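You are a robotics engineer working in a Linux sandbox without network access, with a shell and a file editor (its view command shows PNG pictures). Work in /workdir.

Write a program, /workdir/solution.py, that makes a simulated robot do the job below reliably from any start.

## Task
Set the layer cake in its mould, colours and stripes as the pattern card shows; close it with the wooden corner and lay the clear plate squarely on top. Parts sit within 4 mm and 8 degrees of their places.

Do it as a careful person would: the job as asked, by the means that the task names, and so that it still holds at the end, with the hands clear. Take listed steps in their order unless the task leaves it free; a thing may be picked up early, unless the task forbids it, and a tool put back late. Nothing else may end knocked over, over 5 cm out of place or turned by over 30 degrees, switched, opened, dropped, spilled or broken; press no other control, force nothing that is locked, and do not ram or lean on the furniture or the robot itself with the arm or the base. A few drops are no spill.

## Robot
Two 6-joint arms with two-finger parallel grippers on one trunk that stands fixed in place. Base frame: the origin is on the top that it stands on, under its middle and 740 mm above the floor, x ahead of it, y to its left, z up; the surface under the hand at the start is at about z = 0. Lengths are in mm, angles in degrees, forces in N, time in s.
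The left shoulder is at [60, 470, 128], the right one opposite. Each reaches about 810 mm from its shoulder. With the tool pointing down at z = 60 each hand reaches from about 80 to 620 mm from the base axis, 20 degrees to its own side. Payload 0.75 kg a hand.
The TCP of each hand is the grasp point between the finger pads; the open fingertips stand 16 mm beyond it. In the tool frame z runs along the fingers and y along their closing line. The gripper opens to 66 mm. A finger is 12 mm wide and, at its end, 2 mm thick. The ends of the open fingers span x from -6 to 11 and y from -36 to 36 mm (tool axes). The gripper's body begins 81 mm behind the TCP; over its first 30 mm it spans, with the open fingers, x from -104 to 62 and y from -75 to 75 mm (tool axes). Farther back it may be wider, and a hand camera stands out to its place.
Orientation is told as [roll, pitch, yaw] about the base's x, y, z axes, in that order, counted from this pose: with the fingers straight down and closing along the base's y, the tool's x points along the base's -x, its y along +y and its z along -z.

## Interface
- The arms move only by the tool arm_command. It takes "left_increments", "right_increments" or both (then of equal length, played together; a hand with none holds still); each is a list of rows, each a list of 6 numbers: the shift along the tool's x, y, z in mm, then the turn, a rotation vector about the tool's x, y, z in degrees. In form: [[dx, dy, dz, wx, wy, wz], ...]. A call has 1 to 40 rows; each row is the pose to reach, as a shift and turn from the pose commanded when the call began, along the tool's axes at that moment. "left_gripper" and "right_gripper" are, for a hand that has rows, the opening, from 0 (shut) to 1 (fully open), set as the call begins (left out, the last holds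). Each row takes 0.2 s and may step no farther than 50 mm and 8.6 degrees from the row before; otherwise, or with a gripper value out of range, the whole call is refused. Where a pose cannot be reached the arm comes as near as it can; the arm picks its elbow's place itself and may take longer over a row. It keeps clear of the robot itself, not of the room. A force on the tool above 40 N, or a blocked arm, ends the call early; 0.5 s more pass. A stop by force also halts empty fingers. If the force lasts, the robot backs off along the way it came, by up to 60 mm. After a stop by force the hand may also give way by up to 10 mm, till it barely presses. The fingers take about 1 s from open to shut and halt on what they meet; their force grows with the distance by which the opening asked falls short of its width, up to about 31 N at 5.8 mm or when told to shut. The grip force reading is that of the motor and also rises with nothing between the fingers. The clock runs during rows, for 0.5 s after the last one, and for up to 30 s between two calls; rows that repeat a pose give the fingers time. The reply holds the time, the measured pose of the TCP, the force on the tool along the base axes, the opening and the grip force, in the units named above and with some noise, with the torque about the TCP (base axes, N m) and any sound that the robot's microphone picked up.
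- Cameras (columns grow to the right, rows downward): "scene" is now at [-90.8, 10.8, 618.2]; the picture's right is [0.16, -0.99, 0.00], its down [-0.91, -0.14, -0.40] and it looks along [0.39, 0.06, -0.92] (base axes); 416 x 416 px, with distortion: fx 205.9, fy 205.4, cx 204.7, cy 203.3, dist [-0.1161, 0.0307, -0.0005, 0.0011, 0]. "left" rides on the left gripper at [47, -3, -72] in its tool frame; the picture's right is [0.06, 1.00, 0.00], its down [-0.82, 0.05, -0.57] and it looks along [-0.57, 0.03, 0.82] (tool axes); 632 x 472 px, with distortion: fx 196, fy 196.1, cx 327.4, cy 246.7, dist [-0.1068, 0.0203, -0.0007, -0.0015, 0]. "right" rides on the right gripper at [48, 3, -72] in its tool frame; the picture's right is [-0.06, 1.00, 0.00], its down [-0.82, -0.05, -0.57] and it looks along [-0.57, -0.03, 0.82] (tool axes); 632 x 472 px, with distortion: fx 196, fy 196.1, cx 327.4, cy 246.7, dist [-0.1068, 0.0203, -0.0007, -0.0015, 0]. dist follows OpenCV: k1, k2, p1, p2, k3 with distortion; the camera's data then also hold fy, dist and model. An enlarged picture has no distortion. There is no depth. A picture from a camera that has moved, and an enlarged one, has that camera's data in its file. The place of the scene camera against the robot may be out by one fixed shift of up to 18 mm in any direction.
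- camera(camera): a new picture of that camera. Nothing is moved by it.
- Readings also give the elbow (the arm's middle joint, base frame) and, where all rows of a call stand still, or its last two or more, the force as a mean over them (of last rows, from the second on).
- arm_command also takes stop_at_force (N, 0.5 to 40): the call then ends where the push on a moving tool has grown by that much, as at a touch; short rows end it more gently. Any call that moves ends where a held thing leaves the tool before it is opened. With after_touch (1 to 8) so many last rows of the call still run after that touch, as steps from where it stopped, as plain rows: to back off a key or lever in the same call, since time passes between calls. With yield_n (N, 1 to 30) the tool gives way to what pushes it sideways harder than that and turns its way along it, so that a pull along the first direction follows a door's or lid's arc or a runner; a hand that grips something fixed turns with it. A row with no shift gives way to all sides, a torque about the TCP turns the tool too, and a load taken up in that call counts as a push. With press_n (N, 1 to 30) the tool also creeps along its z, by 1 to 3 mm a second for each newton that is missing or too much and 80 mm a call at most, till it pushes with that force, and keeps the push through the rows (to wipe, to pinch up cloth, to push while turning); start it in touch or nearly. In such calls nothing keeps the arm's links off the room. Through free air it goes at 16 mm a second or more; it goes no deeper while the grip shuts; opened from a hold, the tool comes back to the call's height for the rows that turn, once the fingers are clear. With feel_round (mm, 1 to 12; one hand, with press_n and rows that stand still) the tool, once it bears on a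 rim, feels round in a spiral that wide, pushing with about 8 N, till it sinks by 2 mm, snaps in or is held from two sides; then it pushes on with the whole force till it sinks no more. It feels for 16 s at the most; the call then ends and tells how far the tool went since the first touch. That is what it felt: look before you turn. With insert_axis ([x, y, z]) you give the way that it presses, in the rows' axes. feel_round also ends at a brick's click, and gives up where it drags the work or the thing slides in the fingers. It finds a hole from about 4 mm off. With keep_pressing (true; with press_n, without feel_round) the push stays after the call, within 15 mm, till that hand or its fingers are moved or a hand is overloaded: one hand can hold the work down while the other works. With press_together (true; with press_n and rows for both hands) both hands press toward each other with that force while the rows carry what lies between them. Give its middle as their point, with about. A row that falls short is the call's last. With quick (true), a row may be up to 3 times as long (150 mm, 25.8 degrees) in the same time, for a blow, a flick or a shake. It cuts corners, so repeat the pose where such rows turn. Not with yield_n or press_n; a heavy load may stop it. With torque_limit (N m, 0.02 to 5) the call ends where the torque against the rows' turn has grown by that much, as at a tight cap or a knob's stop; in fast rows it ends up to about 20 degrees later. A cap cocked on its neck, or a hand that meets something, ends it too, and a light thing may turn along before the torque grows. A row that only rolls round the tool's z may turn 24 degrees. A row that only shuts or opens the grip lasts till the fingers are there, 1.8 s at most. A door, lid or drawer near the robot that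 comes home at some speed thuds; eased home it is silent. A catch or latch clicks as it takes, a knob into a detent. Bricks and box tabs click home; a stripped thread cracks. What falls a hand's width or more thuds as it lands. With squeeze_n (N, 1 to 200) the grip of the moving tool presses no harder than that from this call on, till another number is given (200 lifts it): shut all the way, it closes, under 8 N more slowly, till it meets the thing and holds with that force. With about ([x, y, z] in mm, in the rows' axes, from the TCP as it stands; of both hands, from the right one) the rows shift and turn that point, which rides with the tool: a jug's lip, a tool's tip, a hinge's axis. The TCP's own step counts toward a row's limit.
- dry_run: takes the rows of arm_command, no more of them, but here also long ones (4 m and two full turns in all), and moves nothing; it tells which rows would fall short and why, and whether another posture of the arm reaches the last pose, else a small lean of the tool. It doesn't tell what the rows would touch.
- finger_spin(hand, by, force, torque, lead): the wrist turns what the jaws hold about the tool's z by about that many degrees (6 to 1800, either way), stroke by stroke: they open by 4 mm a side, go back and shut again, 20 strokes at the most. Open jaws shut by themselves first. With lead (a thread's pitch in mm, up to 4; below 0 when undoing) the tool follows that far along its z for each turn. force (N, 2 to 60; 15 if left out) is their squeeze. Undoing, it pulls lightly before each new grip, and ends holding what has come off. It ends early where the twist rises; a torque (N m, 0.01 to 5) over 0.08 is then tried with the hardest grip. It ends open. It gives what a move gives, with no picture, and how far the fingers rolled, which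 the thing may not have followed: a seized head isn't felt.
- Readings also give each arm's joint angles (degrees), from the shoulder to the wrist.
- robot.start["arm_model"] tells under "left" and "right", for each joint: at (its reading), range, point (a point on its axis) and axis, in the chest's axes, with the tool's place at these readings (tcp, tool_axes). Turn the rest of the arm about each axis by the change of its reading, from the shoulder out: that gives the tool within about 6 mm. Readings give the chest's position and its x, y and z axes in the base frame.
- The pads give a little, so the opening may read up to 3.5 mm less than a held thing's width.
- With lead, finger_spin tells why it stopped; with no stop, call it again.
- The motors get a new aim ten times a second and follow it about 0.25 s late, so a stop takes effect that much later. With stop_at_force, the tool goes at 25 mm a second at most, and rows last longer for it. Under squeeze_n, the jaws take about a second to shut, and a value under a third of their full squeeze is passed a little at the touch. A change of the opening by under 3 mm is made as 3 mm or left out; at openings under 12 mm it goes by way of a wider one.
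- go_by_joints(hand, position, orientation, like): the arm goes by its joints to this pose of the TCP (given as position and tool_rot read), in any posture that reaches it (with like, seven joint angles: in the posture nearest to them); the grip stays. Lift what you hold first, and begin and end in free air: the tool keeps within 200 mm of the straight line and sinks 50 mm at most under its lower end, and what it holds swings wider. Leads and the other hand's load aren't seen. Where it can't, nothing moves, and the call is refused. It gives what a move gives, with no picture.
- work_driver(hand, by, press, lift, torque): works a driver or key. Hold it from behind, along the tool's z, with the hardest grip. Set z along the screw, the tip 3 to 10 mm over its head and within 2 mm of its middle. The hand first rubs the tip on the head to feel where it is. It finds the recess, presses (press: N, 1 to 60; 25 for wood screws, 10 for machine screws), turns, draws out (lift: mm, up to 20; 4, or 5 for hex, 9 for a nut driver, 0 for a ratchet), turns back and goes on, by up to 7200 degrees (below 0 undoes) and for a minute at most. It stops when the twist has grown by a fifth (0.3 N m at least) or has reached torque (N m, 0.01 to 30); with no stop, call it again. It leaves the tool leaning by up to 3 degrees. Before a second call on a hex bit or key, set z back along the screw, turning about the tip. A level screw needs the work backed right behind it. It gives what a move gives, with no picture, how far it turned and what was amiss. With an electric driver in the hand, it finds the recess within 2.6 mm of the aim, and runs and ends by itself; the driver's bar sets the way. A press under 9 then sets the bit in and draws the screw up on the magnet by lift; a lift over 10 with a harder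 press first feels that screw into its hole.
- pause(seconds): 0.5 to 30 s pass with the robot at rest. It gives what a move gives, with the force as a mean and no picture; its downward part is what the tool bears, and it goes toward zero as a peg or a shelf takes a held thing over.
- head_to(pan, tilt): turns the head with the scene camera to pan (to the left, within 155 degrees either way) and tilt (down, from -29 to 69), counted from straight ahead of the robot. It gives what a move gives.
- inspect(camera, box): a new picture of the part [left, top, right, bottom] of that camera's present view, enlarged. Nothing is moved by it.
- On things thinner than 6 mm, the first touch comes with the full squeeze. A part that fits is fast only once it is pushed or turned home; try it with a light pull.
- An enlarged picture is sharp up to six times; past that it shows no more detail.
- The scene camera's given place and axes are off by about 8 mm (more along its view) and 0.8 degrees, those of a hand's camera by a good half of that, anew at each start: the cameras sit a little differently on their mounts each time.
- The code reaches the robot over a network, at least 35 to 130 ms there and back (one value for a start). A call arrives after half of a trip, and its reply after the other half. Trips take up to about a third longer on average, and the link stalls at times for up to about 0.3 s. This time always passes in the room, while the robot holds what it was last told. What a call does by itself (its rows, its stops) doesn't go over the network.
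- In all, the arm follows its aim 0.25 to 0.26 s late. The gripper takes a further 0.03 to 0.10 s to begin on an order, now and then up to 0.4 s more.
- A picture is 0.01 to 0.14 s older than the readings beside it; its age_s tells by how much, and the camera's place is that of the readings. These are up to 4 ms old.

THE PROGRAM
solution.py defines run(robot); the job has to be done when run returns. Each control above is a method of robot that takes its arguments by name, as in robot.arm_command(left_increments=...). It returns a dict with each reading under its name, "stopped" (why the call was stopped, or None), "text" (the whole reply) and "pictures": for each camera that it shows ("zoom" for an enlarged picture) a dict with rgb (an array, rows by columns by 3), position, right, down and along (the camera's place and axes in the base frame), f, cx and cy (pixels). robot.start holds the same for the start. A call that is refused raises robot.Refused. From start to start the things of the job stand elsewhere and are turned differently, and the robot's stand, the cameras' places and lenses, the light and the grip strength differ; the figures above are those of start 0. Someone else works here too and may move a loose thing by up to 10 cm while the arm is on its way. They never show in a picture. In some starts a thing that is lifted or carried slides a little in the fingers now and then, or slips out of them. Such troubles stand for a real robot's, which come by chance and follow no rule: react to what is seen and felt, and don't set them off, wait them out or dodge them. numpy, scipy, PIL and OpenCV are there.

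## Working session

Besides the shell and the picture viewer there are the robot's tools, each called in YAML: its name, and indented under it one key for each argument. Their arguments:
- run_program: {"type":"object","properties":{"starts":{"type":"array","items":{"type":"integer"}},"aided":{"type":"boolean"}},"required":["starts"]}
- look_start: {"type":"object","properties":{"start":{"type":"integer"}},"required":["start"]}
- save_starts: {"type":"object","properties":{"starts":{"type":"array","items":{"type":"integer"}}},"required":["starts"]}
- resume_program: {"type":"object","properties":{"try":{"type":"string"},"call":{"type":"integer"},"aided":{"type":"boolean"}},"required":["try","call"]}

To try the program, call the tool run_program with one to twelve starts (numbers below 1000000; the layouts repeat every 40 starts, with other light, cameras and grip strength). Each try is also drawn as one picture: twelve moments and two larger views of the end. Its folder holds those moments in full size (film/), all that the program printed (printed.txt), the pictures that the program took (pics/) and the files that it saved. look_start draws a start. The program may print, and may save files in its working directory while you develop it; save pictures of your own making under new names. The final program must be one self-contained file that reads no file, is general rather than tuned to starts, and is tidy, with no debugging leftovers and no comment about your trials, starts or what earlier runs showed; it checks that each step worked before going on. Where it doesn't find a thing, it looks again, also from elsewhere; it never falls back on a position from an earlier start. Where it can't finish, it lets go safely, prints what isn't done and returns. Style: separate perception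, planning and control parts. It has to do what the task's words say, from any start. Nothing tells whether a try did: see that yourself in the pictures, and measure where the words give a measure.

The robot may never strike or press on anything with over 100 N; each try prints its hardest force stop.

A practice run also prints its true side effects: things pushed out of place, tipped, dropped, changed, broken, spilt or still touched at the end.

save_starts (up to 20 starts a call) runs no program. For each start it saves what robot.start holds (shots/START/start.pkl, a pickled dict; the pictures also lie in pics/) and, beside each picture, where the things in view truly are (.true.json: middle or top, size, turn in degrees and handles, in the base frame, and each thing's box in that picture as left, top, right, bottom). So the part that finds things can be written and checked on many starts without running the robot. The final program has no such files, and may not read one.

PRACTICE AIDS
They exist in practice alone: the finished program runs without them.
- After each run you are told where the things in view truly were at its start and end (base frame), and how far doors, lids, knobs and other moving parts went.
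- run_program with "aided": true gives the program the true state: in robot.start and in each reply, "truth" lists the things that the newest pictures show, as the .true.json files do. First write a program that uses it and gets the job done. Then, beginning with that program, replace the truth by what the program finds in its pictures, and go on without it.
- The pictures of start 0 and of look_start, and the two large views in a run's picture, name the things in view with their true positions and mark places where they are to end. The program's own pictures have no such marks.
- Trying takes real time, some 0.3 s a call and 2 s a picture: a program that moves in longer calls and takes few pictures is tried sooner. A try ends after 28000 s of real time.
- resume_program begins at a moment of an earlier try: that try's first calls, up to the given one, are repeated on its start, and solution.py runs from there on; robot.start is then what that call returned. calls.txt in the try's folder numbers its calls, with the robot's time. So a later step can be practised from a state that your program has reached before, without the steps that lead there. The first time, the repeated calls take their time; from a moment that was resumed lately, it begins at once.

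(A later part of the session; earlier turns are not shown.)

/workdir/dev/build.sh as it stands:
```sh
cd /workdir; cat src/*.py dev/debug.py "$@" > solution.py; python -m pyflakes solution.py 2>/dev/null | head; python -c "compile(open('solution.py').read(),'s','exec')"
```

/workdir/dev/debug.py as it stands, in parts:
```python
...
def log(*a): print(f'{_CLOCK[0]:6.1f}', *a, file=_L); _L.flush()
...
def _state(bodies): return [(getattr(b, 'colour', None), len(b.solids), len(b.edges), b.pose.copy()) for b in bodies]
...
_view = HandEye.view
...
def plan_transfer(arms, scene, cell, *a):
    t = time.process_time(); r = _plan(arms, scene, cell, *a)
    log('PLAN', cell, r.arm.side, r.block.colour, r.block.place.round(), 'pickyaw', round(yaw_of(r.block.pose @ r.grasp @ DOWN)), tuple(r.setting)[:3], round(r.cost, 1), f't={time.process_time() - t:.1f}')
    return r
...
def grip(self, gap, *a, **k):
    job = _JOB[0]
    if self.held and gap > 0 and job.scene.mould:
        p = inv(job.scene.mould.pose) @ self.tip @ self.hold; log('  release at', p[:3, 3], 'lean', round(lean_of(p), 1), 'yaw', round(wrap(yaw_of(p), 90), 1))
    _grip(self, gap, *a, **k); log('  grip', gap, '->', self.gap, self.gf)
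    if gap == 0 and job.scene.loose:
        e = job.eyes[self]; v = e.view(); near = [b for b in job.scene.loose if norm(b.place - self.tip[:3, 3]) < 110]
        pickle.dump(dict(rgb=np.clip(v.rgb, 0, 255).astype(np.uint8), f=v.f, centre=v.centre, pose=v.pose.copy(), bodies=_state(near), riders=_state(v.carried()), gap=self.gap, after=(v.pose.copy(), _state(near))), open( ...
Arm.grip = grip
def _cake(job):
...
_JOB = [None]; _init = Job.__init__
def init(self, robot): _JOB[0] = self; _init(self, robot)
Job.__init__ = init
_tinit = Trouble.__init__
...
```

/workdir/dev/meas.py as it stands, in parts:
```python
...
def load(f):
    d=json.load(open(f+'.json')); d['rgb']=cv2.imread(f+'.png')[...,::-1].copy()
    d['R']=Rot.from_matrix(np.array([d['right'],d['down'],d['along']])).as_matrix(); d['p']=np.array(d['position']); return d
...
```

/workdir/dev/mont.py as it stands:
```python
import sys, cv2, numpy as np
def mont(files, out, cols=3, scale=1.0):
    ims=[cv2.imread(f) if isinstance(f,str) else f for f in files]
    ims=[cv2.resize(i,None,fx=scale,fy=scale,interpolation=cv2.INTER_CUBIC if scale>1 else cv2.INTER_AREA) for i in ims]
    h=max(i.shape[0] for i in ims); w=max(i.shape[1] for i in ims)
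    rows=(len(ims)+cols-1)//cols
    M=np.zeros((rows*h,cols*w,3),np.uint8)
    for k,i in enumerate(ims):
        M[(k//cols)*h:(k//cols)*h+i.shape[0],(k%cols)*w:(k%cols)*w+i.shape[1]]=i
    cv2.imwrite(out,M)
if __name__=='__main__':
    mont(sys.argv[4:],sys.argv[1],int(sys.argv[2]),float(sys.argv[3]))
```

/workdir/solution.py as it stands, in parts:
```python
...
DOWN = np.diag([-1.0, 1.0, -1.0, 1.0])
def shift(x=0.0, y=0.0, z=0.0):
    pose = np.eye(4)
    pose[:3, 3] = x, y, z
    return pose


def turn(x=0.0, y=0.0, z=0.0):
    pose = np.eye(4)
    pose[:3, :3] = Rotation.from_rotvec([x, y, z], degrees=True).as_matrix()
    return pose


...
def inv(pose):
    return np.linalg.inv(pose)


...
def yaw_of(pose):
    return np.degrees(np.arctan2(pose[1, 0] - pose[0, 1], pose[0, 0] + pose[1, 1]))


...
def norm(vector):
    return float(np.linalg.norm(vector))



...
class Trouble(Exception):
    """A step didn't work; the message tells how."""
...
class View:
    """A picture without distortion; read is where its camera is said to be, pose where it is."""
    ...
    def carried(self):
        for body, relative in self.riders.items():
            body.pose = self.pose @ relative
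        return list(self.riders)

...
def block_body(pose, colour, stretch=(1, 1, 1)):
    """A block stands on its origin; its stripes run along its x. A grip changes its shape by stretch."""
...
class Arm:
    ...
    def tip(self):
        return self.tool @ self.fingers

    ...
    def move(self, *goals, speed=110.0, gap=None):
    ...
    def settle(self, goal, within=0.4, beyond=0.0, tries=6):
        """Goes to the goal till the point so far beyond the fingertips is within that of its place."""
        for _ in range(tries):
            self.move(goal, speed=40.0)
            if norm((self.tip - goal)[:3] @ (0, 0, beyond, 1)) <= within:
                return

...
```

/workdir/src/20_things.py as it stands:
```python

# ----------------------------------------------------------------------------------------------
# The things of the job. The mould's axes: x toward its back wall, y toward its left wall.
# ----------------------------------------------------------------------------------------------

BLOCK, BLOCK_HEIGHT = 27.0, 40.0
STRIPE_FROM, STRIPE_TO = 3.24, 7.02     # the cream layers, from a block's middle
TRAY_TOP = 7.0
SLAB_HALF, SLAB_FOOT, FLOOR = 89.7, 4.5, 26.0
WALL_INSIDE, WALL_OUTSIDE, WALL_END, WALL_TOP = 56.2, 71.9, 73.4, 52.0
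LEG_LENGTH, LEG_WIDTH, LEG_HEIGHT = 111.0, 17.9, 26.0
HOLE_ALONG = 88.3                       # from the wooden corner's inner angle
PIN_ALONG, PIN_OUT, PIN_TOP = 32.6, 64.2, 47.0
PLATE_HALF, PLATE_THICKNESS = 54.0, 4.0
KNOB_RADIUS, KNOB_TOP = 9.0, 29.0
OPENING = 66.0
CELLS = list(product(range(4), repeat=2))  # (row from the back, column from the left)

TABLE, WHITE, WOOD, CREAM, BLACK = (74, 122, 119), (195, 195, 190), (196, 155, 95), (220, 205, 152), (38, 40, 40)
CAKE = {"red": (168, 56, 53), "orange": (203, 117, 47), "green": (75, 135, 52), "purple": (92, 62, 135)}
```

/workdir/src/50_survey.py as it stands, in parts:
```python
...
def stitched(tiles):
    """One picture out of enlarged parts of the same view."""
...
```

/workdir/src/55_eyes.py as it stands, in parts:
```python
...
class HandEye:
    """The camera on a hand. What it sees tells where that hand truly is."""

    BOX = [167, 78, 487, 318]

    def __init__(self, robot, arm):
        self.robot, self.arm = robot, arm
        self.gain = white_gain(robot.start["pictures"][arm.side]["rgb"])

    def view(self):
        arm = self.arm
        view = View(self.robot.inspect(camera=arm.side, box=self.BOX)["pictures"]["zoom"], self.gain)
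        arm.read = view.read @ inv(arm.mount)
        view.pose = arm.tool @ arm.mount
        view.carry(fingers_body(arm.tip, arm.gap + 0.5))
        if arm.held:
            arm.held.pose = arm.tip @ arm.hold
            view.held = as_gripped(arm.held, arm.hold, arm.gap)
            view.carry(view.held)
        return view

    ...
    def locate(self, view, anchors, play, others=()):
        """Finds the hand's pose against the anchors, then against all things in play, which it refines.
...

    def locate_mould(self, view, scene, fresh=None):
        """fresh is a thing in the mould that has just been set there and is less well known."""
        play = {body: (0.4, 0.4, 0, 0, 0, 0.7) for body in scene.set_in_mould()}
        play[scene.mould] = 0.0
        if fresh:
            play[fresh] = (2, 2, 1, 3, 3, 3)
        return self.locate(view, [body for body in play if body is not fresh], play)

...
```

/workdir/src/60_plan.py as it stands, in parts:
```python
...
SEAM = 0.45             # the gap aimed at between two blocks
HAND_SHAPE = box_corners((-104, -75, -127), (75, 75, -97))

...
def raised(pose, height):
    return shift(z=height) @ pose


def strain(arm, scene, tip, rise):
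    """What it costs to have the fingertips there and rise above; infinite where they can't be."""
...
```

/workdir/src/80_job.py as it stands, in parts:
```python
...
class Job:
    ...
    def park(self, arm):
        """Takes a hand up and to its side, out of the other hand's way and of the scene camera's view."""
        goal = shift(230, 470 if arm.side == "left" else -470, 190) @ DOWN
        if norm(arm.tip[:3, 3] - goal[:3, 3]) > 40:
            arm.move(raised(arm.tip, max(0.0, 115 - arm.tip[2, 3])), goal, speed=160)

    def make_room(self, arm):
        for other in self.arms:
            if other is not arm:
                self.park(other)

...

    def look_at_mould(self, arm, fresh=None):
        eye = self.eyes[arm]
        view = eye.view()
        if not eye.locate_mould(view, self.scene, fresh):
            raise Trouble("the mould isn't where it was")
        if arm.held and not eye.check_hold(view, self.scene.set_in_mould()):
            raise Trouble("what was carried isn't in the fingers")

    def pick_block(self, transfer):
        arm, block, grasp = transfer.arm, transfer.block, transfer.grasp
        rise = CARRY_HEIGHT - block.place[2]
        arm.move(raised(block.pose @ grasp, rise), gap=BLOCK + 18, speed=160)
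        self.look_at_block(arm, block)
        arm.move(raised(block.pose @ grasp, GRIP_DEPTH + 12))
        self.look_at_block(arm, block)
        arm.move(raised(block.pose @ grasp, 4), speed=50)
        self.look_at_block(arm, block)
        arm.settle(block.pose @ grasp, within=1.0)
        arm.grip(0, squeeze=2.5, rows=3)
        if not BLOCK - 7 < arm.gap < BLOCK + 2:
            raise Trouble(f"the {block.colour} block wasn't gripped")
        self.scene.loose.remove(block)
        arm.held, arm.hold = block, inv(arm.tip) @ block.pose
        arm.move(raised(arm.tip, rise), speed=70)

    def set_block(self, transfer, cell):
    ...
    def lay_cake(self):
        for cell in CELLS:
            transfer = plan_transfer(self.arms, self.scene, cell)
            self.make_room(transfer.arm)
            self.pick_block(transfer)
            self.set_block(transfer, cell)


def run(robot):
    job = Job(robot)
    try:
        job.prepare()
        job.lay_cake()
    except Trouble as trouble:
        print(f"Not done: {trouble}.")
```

View /workdir/runs/014_start8/film.png

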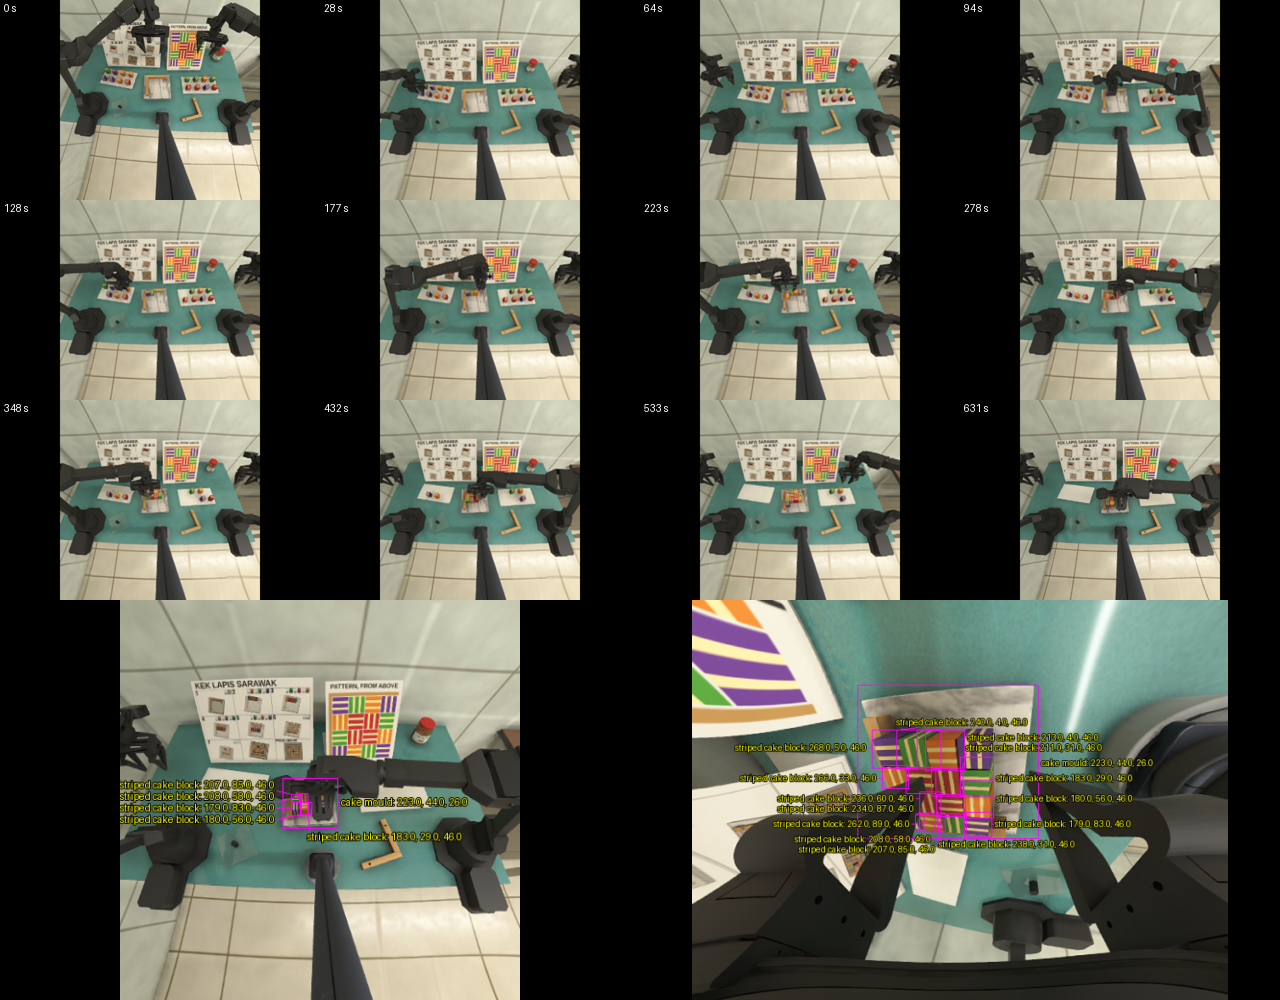

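```bash
cd /workdir && cat > dev/t7.py <<'EOF'
from lib import *
d=pickle.load(open('/workdir/dev/pano8.pkl','rb'))
print(type(d), d.keys() if isinstance(d,dict) else len(d))
p=d if isinstance(d,dict) and 'rgb' in d else stitched(d)
im=np.clip(p['rgb'][...,::-1],0,255).astype(np.uint8); print(im.shape)
cv2.imwrite('/workdir/view/a.png',im)
EOF
cd dev && python t7.py; ls ../view | head -50
```

```text
<class 'dict'> dict_keys(['position', 'right', 'down', 'along', 'f', 'cx', 'cy', 'age_s', 'rgb'])
(754, 1048, 3)
a.png
b.png
```

View /workdir/view/a.png

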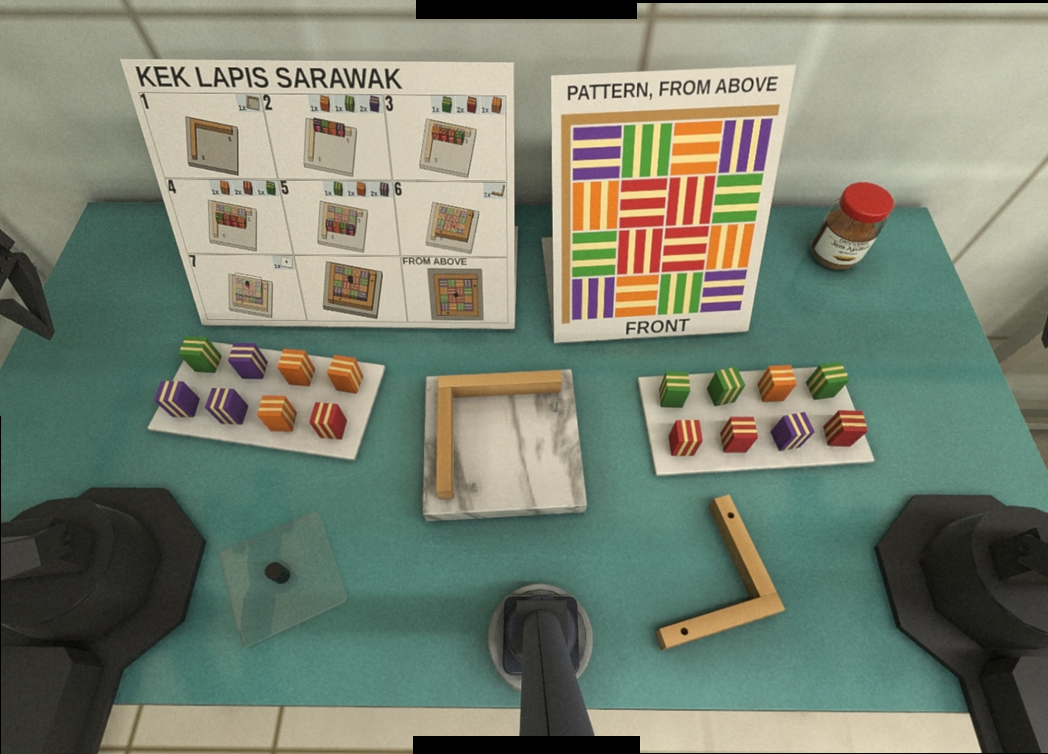

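```bash
cd /workdir && head -5 runs/014_start8/calls.txt | cut -c1-200; tail -3 runs/014_start8/calls.txt | cut -c1-200; python -c "import dill" ; python -c "import cloudpickle"; ls shots | head -50 | tr '\n' ' '; python - <<'EOF'
import pickle
d=pickle.load(open('/workdir/shots/8/start.pkl','rb')); print(d.keys()); print(d['arm_model']['right'])
EOF
ls runs; cat runs/014_start8/looks/../log.txt | sed -n 40,62p
```

```text
1 0.9 s go_by_joints
2 8.3 s arm_command
3 9.2 s arm_command
4 9.3 s inspect
5 10.2 s go_by_joints
500 629.8 s arm_command
501 629.9 s inspect
502 631.4 s arm_command
0 1 10 11 12 13 14 15 16 17 18 19 2 20 21 22 23 24 25 26 27 28 29 3 30 31 32 33 34 35 36 37 38 39 4 5 6 7 8 9 dict_keys(['stopped', 'text', 'clock', 'left_position', 'left_tool_rot', 'left_force', 'left_wrist_torque', 'left_finger_gap', 'left_grasp_force', 'left_joint angles', 'left_elbow', 'right_position', 'right_tool_rot', 'right_force', 'right_wrist_torque', 'right_finger_gap', 'right_grasp_force', 'right_joint angles', 'right_elbow', 'chest position', 'chest axes', 'head pan, tilt', 'pictures', 'arm_model'])
{'at': [40.38, 5.94, 0.0, 83.77, 0.02, 91.23, 40.1], 'range': [[-175.0, 175.0], [-104.0, 70.0], [0.0, 0.0], [2.0, 178.0], [-175.0, 175.0], [-105.0, 126.0], [-175.0, 175.0]], 'point': [[60.0, -470.0, -48.0], [60.0, -470.0, 0.0], [60.0, -470.0, 0.0], [128.7, -411.5, 292.3], [281.1, -282.0, 293.3], [357.3, -217.2, 293.8], [355.9, -218.2, 189.1]], 'axis': [[0.0, 0.0, 1.0], [-0.6479, 0.7617, 0.0], [0.0, 0.0, 0.0], [-0.6479, 0.7617, 0.0], [0.7617, 0.6479, 0.0051], [-0.6479, 0.7617, 0.0004], [-0.0128, -0.0103, -0.9999]], 'slides': [False, False, False, False, False, False, False], 'tcp': [354.8, -219.2, 94.1], 'tool_axes': [[-0.9999, -0.0042, 0.012], [-0.0043, 0.9999, -0.0103], [-0.012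, -0.0103, -0.9999]]}
002_start1
004_start1
005_start2
006_start2
007_start2
007_start4
008_start3
008_start5
009_start3
010_start10
010_start11
010_start6
010_start7
010_start8
010_start9
011_start6
011_start9
012_start7
012_start9
013_start8
013_start9
014_start8
014_start9
 103.2   SET [41.75 13.59 25.9 ] lean 0.4 yaw 0.3 m=0.98/102
 104.4 PLAN (0, 2) left orange [304. 222.   7.] pickyaw 76 (90, 0.0, 0) 0.7 t=0.7
 121.0  look 23 l ok=1 m=0.99/390 tip [305.  222.9 116. ] corr [-0.02  1.04  0.95 -0.25 -0.07  0.06] t=0.1
 122.5  look 24 l ok=1 m=0.97/481 tip [304.3 221.9  58.7] corr [-0.3  -0.49 -0.46  0.05 -0.   -0.  ] t=0.2
 123.7  look 25 l ok=1 m=0.94/426 tip [304.6 221.5  39.4] corr [ 0.01 -0.29  0.17  0.19  0.03 -0.  ] t=0.2
 127.8   grip 0 -> 22.9 12.6
 133.1  look 27 l ok=1 m=0.87/233 tip [256.4  12.  113.4] corr [-0.11 -0.95  0.5   0.28 -0.11  0.05] t=0.1
 133.1    hold ok=1 m=0.85/174 change [-0.21  0.86  0.44 -0.05  0.85  0.13] gap 23.2 4.6
 134.3  look 28 l ok=1 m=0.87/219 tip [258.7  11.3  99.1] corr [ 0.47 -0.36 -0.26  0.25  0.19  0.1 ] t=0.2
 134.3    hold ok=1 m=0.85/168 change [-0.06 -0.   -0.05 -0.01 -0.15  0.04] gap 23.2 4.9
 136.4  look 29 l ok=1 m=0.90/254 tip [258.4  11.1  58.7] corr [-0.16  0.2   0.35 -0.51 -0.06 -0.15] t=0.2
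 136.4    hold ok=1 m=0.88/178 change [ 0.04  0.02 -0.22 -0.03  0.27  0.03] gap 23.2 4.7
 137.6  look 30 l ok=1 m=0.92/260 tip [260.5  14.3  55.1] corr [-0.08  0.11  0.19  0.09 -0.02 -0.01] t=0.2
 137.6    hold ok=1 m=0.87/161 change [-0.06 -0.01  0.25  0.03 -0.35 -0.02] gap 23.2 4.7
 145.7  look 31 l ok=1 m=0.92/261 tip [261.7  16.6  54.8] corr [-0.02  0.33 -0.12  0.01 -0.03  0.01] t=0.2
 145.7    hold ok=1 m=0.90/164 change [ 0.07  0.02 -0.24 -0.04  0.24 -0.03] gap 23.2 4.8
 145.7   release at [ 42.56 -13.79  27.28] lean 0.3 yaw -0.1
 147.1   grip 31.5 -> 31.0 0.1
 150.0  look 32 l ok=1 m=0.97/359 tip [263.5  15.4 106.5] corr [-0.12 -0.07 -0.09  0.08 -0.16  0.02] t=0.2
 150.0   SET [ 42.34 -14.08  26.34] lean 0.5 yaw -0.1 m=0.99/112
 151.2 PLAN (0, 3) left purple [324. 347.   7.] pickyaw -2 (90, 0.0, 0) 0.3 t=0.5
 160.3  look 33 l ok=1 m=0.94/447 tip [323.9 346.1 114.6] corr [ 0.74 -0.46  0.51 -0.12 -0.08 -0.08] t=0.2
 161.7  look 34 l ok=1 m=0.95/503 tip [323.7 346.5  59.1] corr [-0.16 -0.39 -0.88  0.04  0.05 -0.03] t=0.2Traceback (most recent call last):
  File "<string>", line 1, in <module>
    import dill
ModuleNotFoundError: No module named 'dill'
Traceback (most recent call last):
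  File "<string>", line 1, in <module>
    import cloudpickle
ModuleNotFoundError: No module named 'cloudpickle'
```

```bash
cd /workdir && python - <<'EOF'
def sub(f,a,b):
    s=open(f).read(); assert a in s,(f,a); open(f,'w').write(s.replace(a,b))
sub('src/20_things.py','PIN_ALONG,','''CORNER_SEAT = shift(-55.5, -55.5, FLOOR)  # the wooden corner's pose in the closed mould
PIN_ALONG,''')
sub('src/55_eyes.py','''    BOX = [167, 78, 487, 318]
''','''    NEAR, WIDE = [167, 78, 487, 318], [47, 0, 607, 420]
''')
sub('src/55_eyes.py','''    def view(self):
        arm = self.arm
        view = View(self.robot.inspect(camera=arm.side, box=self.BOX)''','''    def view(self, wide=False):
        arm = self.arm
        view = View(self.robot.inspect(camera=arm.side, box=self.WIDE if wide else self.NEAR)''')
sub('src/55_eyes.py','''    def locate_mould(self''','''    def locate_part(self, view, part):
        return self.locate(view, [part], {part: 0.0})

    def locate_mould(self''')
open('src/60_plan.py','a').write('''

def corner_grasps():
    """The fingertips' poses on either leg of the wooden corner, level with its centre of mass."""
    return [shift(*place, LEG_HEIGHT - CORNER_DEPTH) @ turn(z=heading + half) @ DOWN
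            for place, heading in (((21, -LEG_WIDTH / 2), 0), ((-LEG_WIDTH / 2, 21), 90)) for half in (0, 180)]


def corner_over_pins(height, aside=0.0):
    """The corner's pose in the mould, tipped toward its holes, with these at that height over the floor."""
    holes = np.full(2, (HOLE_ALONG - LEG_WIDTH / 2) / 2)
    tipped = turn(*np.array([-1, 1, 0]) * CORNER_TIP / np.sqrt(2))
    return CORNER_SEAT @ shift(*holes - aside, height) @ tipped @ shift(*-holes)


def plan_part(arms, scene, part, grasps, goal):
    """The arm and the grasp with which a part is best brought to its goal in the mould."""
    def cost(arm, grasp):
        ends = [part.pose @ grasp, scene.mould.pose @ goal @ grasp]
        return sum(strain(arm, scene, tip, 70) + abs(yaw_of(tip @ DOWN)) / 90 for tip in ends)

    arm, grasp = min(product(arms, grasps), key=lambda choice: cost(*choice))
    if cost(arm, grasp) == np.inf:
        raise Trouble("a part lies where no hand can take it")
    return arm, grasp
''')
sub('src/60_plan.py','HAND_SHAPE =','''CORNER_DEPTH = 7.0      # a shallow grip, as the inner finger has to stay above the cake
CORNER_TIP = 6.0        # so the corner is tipped till its holes reach the pins
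KNOB_DEPTH = 18.0
HAND_SHAPE =''')
sub('src/80_job.py','''        arm.grip(0, squeeze=2.5, rows=3)
        if not BLOCK - 7 < arm.gap < BLOCK + 2:
''','''        arm.grip(BLOCK - 3, squeeze=3.0, rows=3)
        if not BLOCK - 7 < arm.gap < BLOCK + 2:
''')
sub('src/80_job.py','''    def look_at_mould(self, arm, fresh=None):
        eye = self.eyes[arm]
        view = eye.view()
''','''    def look_at_part(self, arm, part):
        eye = self.eyes[arm]
        if not eye.locate_part(eye.view(wide=True), part):
            raise Trouble("a part isn't where it was")

    def look_at_mould(self, arm, fresh=None, wide=False):
        eye = self.eyes[arm]
        view = eye.view(wide)
''')
sub('src/80_job.py','''        for cell in CELLS:
            transfer = plan_transfer(self.arms, self.scene, cell)
            self.make_room(transfer.arm)
            self.pick_block(transfer)
            self.set_block(transfer, cell)
''','''        for cell in CELLS:
            if cell not in self.scene.cake:
                self.lay_block(cell)

    def lay_block(self, cell):
        transfer = plan_transfer(self.arms, self.scene, cell)
        self.make_room(transfer.arm)
        self.pick_block(transfer)
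        self.set_block(transfer, cell)

    def pick_part(self, arm, part, grasp, depth, width):
        self.make_room(arm)
        arm.move(raised(part.pose @ grasp, 90), gap=width + 26, speed=160)
        for height in (depth + 15, 4):
            self.look_at_part(arm, part)
            arm.move(raised(part.pose @ grasp, height), speed=70)
        self.look_at_part(arm, part)
        arm.settle(part.pose @ grasp, within=0.7)
        arm.grip(0, squeeze=30.0, rows=3)
        if not width - 5 < arm.gap < width + 2:
            raise Trouble("a part wasn't gripped")
        arm.held, arm.hold = part, inv(arm.tip) @ part.pose

    def close_mould(self):
        scene = self.scene
        corner = scene.corner
        arm, grasp = plan_part(self.arms, scene, corner, corner_grasps(), corner_over_pins(PIN_TOP - FLOOR))
        self.pick_part(arm, corner, grasp, CORNER_DEPTH, LEG_WIDTH)

        def tip_for(height, aside=0.0):
            return scene.mould.pose @ corner_over_pins(height, aside) @ inv(arm.hold)

        above = tip_for(50, 25)
        lifted = raised(arm.tip, above[2, 3] - arm.tip[2, 3])
        arm.move(lifted, speed=60)
        arm.move(shift(x=max(0.0, above[0, 3] - lifted[0, 3])) @ lifted, above, speed=90)
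        for height, aside in ((34, 8), (PIN_TOP - FLOOR + 3, 3)):
            self.look_at_mould(arm, wide=True)
            arm.move(tip_for(height, aside), speed=40)
        for _ in range(2):
            self.look_at_mould(arm, wide=True)
            arm.settle(tip_for(PIN_TOP - FLOOR + 2), within=0.5)
        self.look_at_mould(arm, wide=True)
        lowest = FLOOR + BLOCK_HEIGHT + 1.5
        arm.move(raised(tip_for(0), lowest - tip_for(0)[2, 3]), speed=10)
        self.look_at_mould(arm, wide=True)
        arm.grip(LEG_WIDTH + 8, rows=3)
        arm.held = None
        corner.pose, scene.closed = scene.mould.pose @ CORNER_SEAT, True
        arm.move(raised(arm.tip, 25), speed=30)
        arm.move(raised(arm.tip, 30), gap=OPENING)
        self.look_at_mould(arm, fresh=corner, wide=True)

    def cover_cake(self):
        scene = self.scene
        plate = scene.plate
        grasps = [shift(z=KNOB_TOP - KNOB_DEPTH) @ turn(z=heading) @ DOWN for heading in (0, 90, 180, 270)]
        seat = shift(z=FLOOR + BLOCK_HEIGHT)
        arm, grasp = plan_part(self.arms, scene, plate, grasps, seat)
        self.pick_part(arm, plate, grasp, KNOB_DEPTH, 2 * KNOB_RADIUS)

        def tip_for(height):
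            return scene.mould.pose @ raised(seat, height) @ inv(arm.hold)

        self.eyes[arm].view(wide=True)
        arm.move(raised(arm.tip, 25), speed=60)
        self.eyes[arm].view(wide=True)
        arm.move(raised(arm.tip, 70), speed=60)
        self.eyes[arm].view(wide=True)
        arm.move(tip_for(30), speed=90)
        for height in (8, 3):
            self.look_at_mould(arm, wide=True)
            arm.move(tip_for(height), speed=40)
        self.look_at_mould(arm, wide=True)
        arm.settle(tip_for(0.7), within=0.7)
        arm.grip(2 * KNOB_RADIUS + 14, rows=3)
        arm.held = None
        arm.move(raised(arm.tip, 30), speed=30)
        arm.move(raised(arm.tip, 30), gap=OPENING)
        self.look_at_mould(arm, wide=True)
        self.park(arm)
        self.head.view()
''')
sub('src/80_job.py','''        job.lay_cake()
''','''        job.lay_cake()
        job.close_mould()
        job.cover_cake()
''')
sub('dev/debug.py','''def view(self):
    v = _view(self);''','''def view(self, *a, **k):
    v = _view(self, *a, **k);''')
sub('dev/debug.py','''    if gap == 0 and job.scene.loose:
        e = job.eyes[self]; v = e.view(); near = [b for b in job.scene.loose if norm(b.place - self.tip[:3, 3]) < 110]
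        pickle.dump(dict(rgb=np.clip(v.rgb, 0, 255).astype(np.uint8), f=v.f, centre=v.centre, pose=v.pose.copy(), bodies=_state(near), riders=_state(v.carried()), gap=self.gap, after=(v.pose.copy(), _state(near))), open(f'looks/{v.n:03d}g.pkl', 'wb'))
''','')
sub('dev/debug.py','if self.held and gap > 0 and','if self.held and gap > self.gap and')
sub('dev/debug.py','''def init(self, robot): _JOB[0] = self; _init(self, robot)
''','''_CALLS = [0]
class _Robot:
    def __init__(self, robot):
        self._r = robot; self.Refused = robot.Refused; self.start = robot.start
        if RESUME: self.start = pickle.load(open(RESUME.rsplit('/', 1)[0] + '/start.pkl', 'rb'))
        pickle.dump(dict(self.start), open('start.pkl', 'wb'))
    def __getattr__(self, name):
        def call(**k):
            r = getattr(self._r, name)(**k); _CALLS[0] += 1; _CLOCK[0] = r.get('clock', _CLOCK[0]); return r
        return call
class _Saver(pickle.Pickler):
    def persistent_id(self, o):
        if isinstance(o, _Robot): return 'robot'
        if isinstance(o, type) and o.__name__ in globals() and globals()[o.__name__] is o and o.__module__ == Job.__module__: return 'class ' + o.__name__
        if getattr(o, '__name__', '') == 'paint': return 'paint'
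class _Loader(pickle.Unpickler):
    def persistent_load(self, p): return self.robot if p == 'robot' else None if p == 'paint' else globals()[p[6:]]
def _save(job, tag):
    os.makedirs('states', exist_ok=True); log('STATE', tag, _CALLS[0])
    plain = lambda o: (type(o).__name__, o.__dict__)
    try:
        with open(f'state_{_CALLS[0]}.pkl', 'wb') as f:
            s = _Saver(f); s.reducer_override = None; _Saver2(f).dump((job.__dict__, _CALLS[0]))
    except Exception: log(traceback.format_exc())
def _blank(name): return object.__new__(globals()[name])
class _Saver2(pickle.Pickler):
    def persistent_id(self, o):
        if isinstance(o, _Robot): return 'robot'
        if o is _blank: return 'class _blank'
        if callable(o) and getattr(o, '__name__', '') == 'paint': return 'paint'
    def reducer_override(self, o):
        n = type(o).__name__
        if globals().get(n) is type(o) and hasattr(o, '__dict__') and type(o).__module__ == Job.__module__: return _blank, (n,), o.__dict__
        return NotImplemented
RESUME = None
def init(self, robot):
    _JOB[0] = self; robot = _Robot(robot); _init(self, robot)
    if RESUME:
        l = _Loader(open(RESUME, 'rb')); l.robot = robot; d, _CALLS[0] = l.load(); self.__dict__.update(d)
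        for b in [*self.scene.loose, *self.scene.cake.values()]: b.solids, b.edges = (lambda n: (n.solids, n.edges))(block_body(b.pose, b.colour))
        self.prepare = lambda: None
for _name in ('lay_block', 'close_mould', 'cover_cake'):
    def _wrap(f, tag):
        def g(self, *a, **k): _save(self, (tag, *a)); return f(self, *a, **k)
        return g
    setattr(Job, _name, _wrap(getattr(Job, _name), _name))
''')
s=open('dev/debug.py').read()
a=s.index('class _Saver(pickle'); b=s.index('class _Loader'); s=s[:a]+s[b:]
s=s.replace("""    os.makedirs('states', exist_ok=True); log('STATE', tag, _CALLS[0])
    plain = lambda o: (type(o).__name__, o.__dict__)
""","    log('STATE', tag, _CALLS[0])\n").replace("""        with open(f'state_{_CALLS[0]}.pkl', 'wb') as f:
            s = _Saver(f); s.reducer_override = None; _Saver2(f).dump((job.__dict__, _CALLS[0]))
""","""        with open(f'state_{_CALLS[0]}.pkl', 'wb') as f: _Saver2(f).dump((job.__dict__, _CALLS[0]))
""")
open('dev/debug.py','w').write(s)
EOF
sh dev/build.sh; mkdir -p /tmp/tt && cd /tmp/tt && python - <<'EOF'
import pickle
g={'__name__':'sol'}; exec(open('/workdir/solution.py').read(),g)
class R: Refused=Exception; start=pickle.load(open('/workdir/shots/8/start.pkl','rb'))
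j=g['Job'](R()); j.scene.loose=[g['block_body'](g['shift'](),'red')]; g['_save'](j,'x')
g['RESUME']='/tmp/tt/state_0.pkl'; k=g['Job'](R()); print(k.scene.loose[0].solids[0].paint, k.eyes[k.arms[0]].arm is k.arms[0])
print(open('log.txt').read())
# plan check
import numpy as np
sc=j.scene; sc.mould=g['mould_body'](g['flat'](223,44,0,4)); sc.corner=g['corner_body'](g['flat'](20,-210,0,20)); sc.backdrop=np.array([[420,y,0] for y in range(-500,500,20)])
a,gr=g['plan_part'](j.arms,sc,sc.corner,g['corner_grasps'](),g['corner_over_pins'](21)); print(a.side,gr.round(1), g['apply'](g['corner_over_pins'](21),[(0,0,0),(88.3,-9,0),(-9,88.3,0),(21,-9,19)]))
EOF
```

```text
<function block_body.<locals>.paint at 0x7fd8226fac00> True
   0.0 STATE x 0

right [[-1.  0.  0. 21.]
 [ 0.  1.  0. -9.]
 [ 0.  0. -1. 19.]
 [ 0.  0.  0.  1.]] [[-55.28 -55.28  52.86]
 [ 32.8  -64.5   47.  ]
 [-64.5   32.8   47.  ]
 [-32.91 -62.91  70.87]]
```

run_program:
  starts: [8,10]

```text
start 8: the program ran to its end; ended at 73 s after 46 calls; force stops 0; side effects: none; picture: runs/015_start8/film.png
truly, at the start (base frame, mm): cake mould middle [223.0, 44.0, 26.0], turned -86.0 degrees; striped cake block middle [260.0, 373.0, 27.0], turned -3.0 degrees; striped cake block middle [302.0, -352.0, 27.0], turned -80.0 degrees; striped cake block middle [306.0, 239.0, 27.0], turned -101.0 degrees; striped cake block middle [269.0, 435.0, 27.0], turned 1.0 degrees; striped cake block middle [316.0, 301.0, 27.0], turned -95.0 degrees; striped cake block middle [227.0, -232.0, 27.0], turned -89.0 degrees; striped cake block middle [241.0, 249.0, 27.0], turned -5.0 degrees; striped cake block middle [293.0, -227.0, 27.0], turned 13.0 degrees; striped cake block middle [288.0, -164.0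, 27.0], turned -92.0 degrees; striped cake block middle [236.0, -357.0, 27.0], turned -92.0 degrees; striped cake block middle [222.0, -169.0, 27.0], turned 1.0 degrees; striped cake block middle [297.0, -289.0, 27.0], turned -86.0 degrees; striped cake block middle [325.0, 363.0, 27.0], turned -91.0 degrees; striped cake block middle [250.0, 311.0, 27.0], turned -90.0 degrees; striped cake block middle [334.0, 426.0, 27.0], turned -94.0 degrees
truly, at the end (base frame, mm): cake mould middle [223.0, 44.0, 26.0], turned -86.0 degrees; striped cake block middle [260.0, 373.0, 27.0], turned -3.0 degrees; striped cake block middle [302.0, -352.0, 27.0], turned -80.0 degrees; striped cake block middle [306.0, 239.0, 27.0], turned -101.0 degrees; striped cake block middle [262.0, 87.0, 46.0], turned 94.0 degrees; striped cake block middle [316.0, 301.0, 27.0], turned -95.0 degrees; striped cake block middle [227.0, -232.0, 27.0], turned -89.0 degrees; striped cake block middle [241.0, 249.0, 27.0], turned -5.0 degrees; striped cake block middle [293.0, -227.0, 27.0], turned 13.0 degrees; striped cake block middle [258.0, -169.0, 27.0], turned -91.0 degrees; striped cake block middle [236.0, -357.0, 27.0], turned -92.0 degrees; striped cake block middle [222.0, -169.0, 27.0], turned 1.0 degrees; striped cake block middle [297.0, -289.0, 27.0], turned -86.0 degrees; striped cake block middle [325.0, 363.0, 27.0], turned -91.0 degrees; striped cake block middle [250.0, 311.0, 27.0], turned -90.0 degrees; striped cake block middle [334.0, 426.0, 27.0], turned -94.0 degrees
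Not done: the green block isn't where it was.

start 10: the program ran to its end; ended at 74 s after 46 calls; force stops 0; side effects: none; picture: runs/015_start10/film.png
truly, at the start (base frame, mm): cake mould middle [194.0, 68.0, 26.0], turned -93.0 degrees; striped cake block middle [276.0, 365.0, 27.0], turned -2.0 degrees; striped cake block middle [303.0, -289.0, 27.0], turned -81.0 degrees; striped cake block middle [323.0, 231.0, 27.0], turned -100.0 degrees; striped cake block middle [285.0, 427.0, 27.0], turned 1.0 degrees; striped cake block middle [332.0, 293.0, 27.0], turned -95.0 degrees; striped cake block middle [228.0, -169.0, 27.0], turned -89.0 degrees; striped cake block middle [257.0, 240.0, 27.0], turned -5.0 degrees; striped cake block middle [294.0, -164.0, 27.0], turned 13.0 degrees; striped cake block middle [289.0, -101.0, 27.0], turned -92.0 degrees; striped cake block middle [237.0, -294.0, 27.0], turned -92.0 degrees; striped cake block middle [223.0, -106.0, 27.0], turned 1.0 degrees; striped cake block middle [298.0, -227.0, 27.0], turned -86.0 degrees; striped cake block middle [341.0, 355.0, 27.0], turned -91.0 degrees; striped cake block middle [267.0, 303.0, 27.0], turned -90.0 degrees; striped cake block middle [350.0, 418.0, 27.0], turned -94.0 degrees
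truly, at the end (base frame, mm): cake mould middle [194.0, 68.0, 26.0], turned -93.0 degrees; striped cake block middle [276.0, 365.0, 27.0], turned -2.0 degrees; striped cake block middle [303.0, -289.0, 27.0], turned -81.0 degrees; striped cake block middle [323.0, 231.0, 27.0], turned -100.0 degrees; striped cake block middle [237.0, 108.0, 46.0], turned 87.0 degrees; striped cake block middle [332.0, 293.0, 27.0], turned -95.0 degrees; striped cake block middle [228.0, -169.0, 27.0], turned -89.0 degrees; striped cake block middle [257.0, 240.0, 27.0], turned -5.0 degrees; striped cake block middle [294.0, -164.0, 27.0], turned 13.0 degrees; striped cake block middle [260.0, -111.0, 27.0], turned -90.0 degrees; striped cake block middle [237.0, -294.0, 27.0], turned -92.0 degrees; striped cake block middle [223.0, -106.0, 27.0], turned 1.0 degrees; striped cake block middle [298.0, -227.0, 27.0], turned -86.0 degrees; striped cake block middle [341.0, 355.0, 27.0], turned -91.0 degrees; striped cake block middle [267.0, 303.0, 27.0], turned -90.0 degrees; striped cake block middle [350.0, 418.0, 27.0], turned -94.0 degrees
Not done: the green block isn't where it was.
```

```bash
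cd /workdir && grep -E "grip|hold|PLAN|look|TROUB" runs/015_start8/log.txt | cut -c1-150; cat dev/t_survey.py
```

```text
   9.0   grip 60 -> 60.1 0.1
  15.8   grip 60 -> 60.1 0.1
  17.1 PLAN (0, 0) left purple [269. 420.   7.] pickyaw -2 (90, 0.0, 0) 0.3 t=0.5
  22.8  look 3 l ok=1 m=0.96/432 tip [266.4 392.9 114.7] corr [ -0.73 -26.51   0.22  -5.19   0.53   0.31] t=1.4
  25.6  look 4 l ok=1 m=0.94/431 tip [266.1 419.9  58.9] corr [-1.56  0.12 -0.33  0.03  0.09  0.01] t=0.2
  26.8  look 5 l ok=1 m=0.95/414 tip [267.7 419.8  40.4] corr [-0.12  0.17 -0.08  0.07 -0.11  0.02] t=0.2
  30.6   grip 24.0 -> 24.2 2.9
  42.3  look 6 l ok=1 m=0.92/225 tip [264.9  73.  113.4] corr [ 9.95  3.68  0.05 -0.65  1.3   0.26] t=0.3
  42.3    hold ok=1 m=0.94/164 change [-0.14 -0.24  0.24  0.11  0.2  -0.2 ] gap 24.2 3.0
  43.7  look 7 l ok=1 m=0.95/179 tip [255.   67.4 101. ] corr [-0.54 -0.69  1.37  0.   -0.3  -0.19] t=0.1
  43.7    hold ok=1 m=0.94/164 change [ 0.03 -0.04  0.01  0.06  0.1   0.  ] gap 24.2 2.7
  45.8  look 8 l ok=1 m=0.94/116 tip [255.6  67.2  59.6] corr [-0.29 -1.06  0.61  0.8  -0.22  0.21] t=0.1
  45.8    hold ok=1 m=0.89/163 change [ 0.02  0.01 -0.08 -0.02  0.15  0.02] gap 24.2 2.4
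  47.0  look 9 l ok=1 m=0.89/107 tip [258.4  71.2  56. ] corr [-0.02  0.8  -0.63 -0.18  0.02 -0.18] t=0.1
  47.0    hold ok=1 m=0.90/162 change [ 0.02  0.02 -0.01 -0.03  0.05  0.  ] gap 24.2 2.4
  48.2  look 10 l ok=1 m=0.92/108 tip [258.4  71.5  55.7] corr [ 0.05 -0.73  0.39  0.23  0.09  0.09] t=0.1
  48.2    hold ok=1 m=0.92/161 change [-0.01 -0.02 -0.    0.02 -0.02 -0.  ] gap 24.2 2.7
  49.6   grip 31.5 -> 31.3 0.1
  51.9  look 11 l ok=1 m=0.98/251 tip [259.1  71.5 102.3] corr [ 0.26  1.16 -0.62 -0.6   0.08 -0.01] t=0.1
  53.0 PLAN (0, 1) right green [ 282. -180.    7.] pickyaw -4 (90, 0.0, -8) 1.0 t=0.5
  71.2  look 12 r ok=1 m=0.99/482 tip [ 268.7 -192.5  123.2] corr [-13.15 -13.05   8.68   2.97  -0.5   -3.04] t=0.5
  73.1  look 13 r ok=1 m=0.76/457 tip [ 280.2 -180.1   59.9] corr [-0.7  -1.26 -0.78  0.08 -0.06 -0.1 ] t=0.2
  73.1 TROUBLE the green block isn't where it was
exec(open('/workdir/dev/lib.py').read())
import time
ims=[]
for s in (6,7,8,9,10,11):
    p=pickle.load(open(f'dev/pano{s}.pkl','rb')); v=View(p,white_gain(p['rgb'])); t=time.time()
    T=json.load(open(f'shots/{s}/pics/000_scene.true.json'))['things']
    M=colour_masks(v); card=read_card(M); m=find_mould(v,M); c=find_corner(v,M,m); k=find_knob(v,M); B=find_blocks(v,M)
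    print(s,round(time.time()-t,1),card and ' '.join(''.join(c[0]+'|-'[h] for c,h in r) for r in card),[b and (b.place.round(),round(yaw_of(b.pose)),round(b.match,2)) for b in (m,c,k)],len(B),np.sort([b.match for b in B])[:4])
    bodies=[b for b in (m,c,k) if b]+B
    fit(v,{b:(15,15,0,0,0,3) for b in bodies},(0,0,12,.8,.8,0),[tray_under(b) for b in B],reaches=(4,3,2.5,2.5))
    E=[]; print([(b.colour,b.place.round(),round(b.match,2),b.seen,round(b.score,2)) for b in B if b.match<.88 or b.place[0]>400 or sum(norm(b.place-o.place)<25 for o in B)>1])
    for t in T:
        b=min(bodies,key=lambda b:norm(b.place[:2]-t['centre'][:2])); E.append([*(b.place[:2]-t['centre'][:2]),wrap(yaw_of(b.pose)-t['yaw'],180)])
    E=np.array(E); print('  cam',step_between(v.read,v.pose),'mould',E[0],'blocks',E[1:].mean(0),E[1:].std(0),np.sort([b.match for b in bodies])[:4])
    ims.append(overlay(v.around(np.vstack([b.corners() for b in bodies]),20),bodies,[tray_under(b) for b in B],k=2))
mont(ims[:1],'view/a.png',1,1)
```

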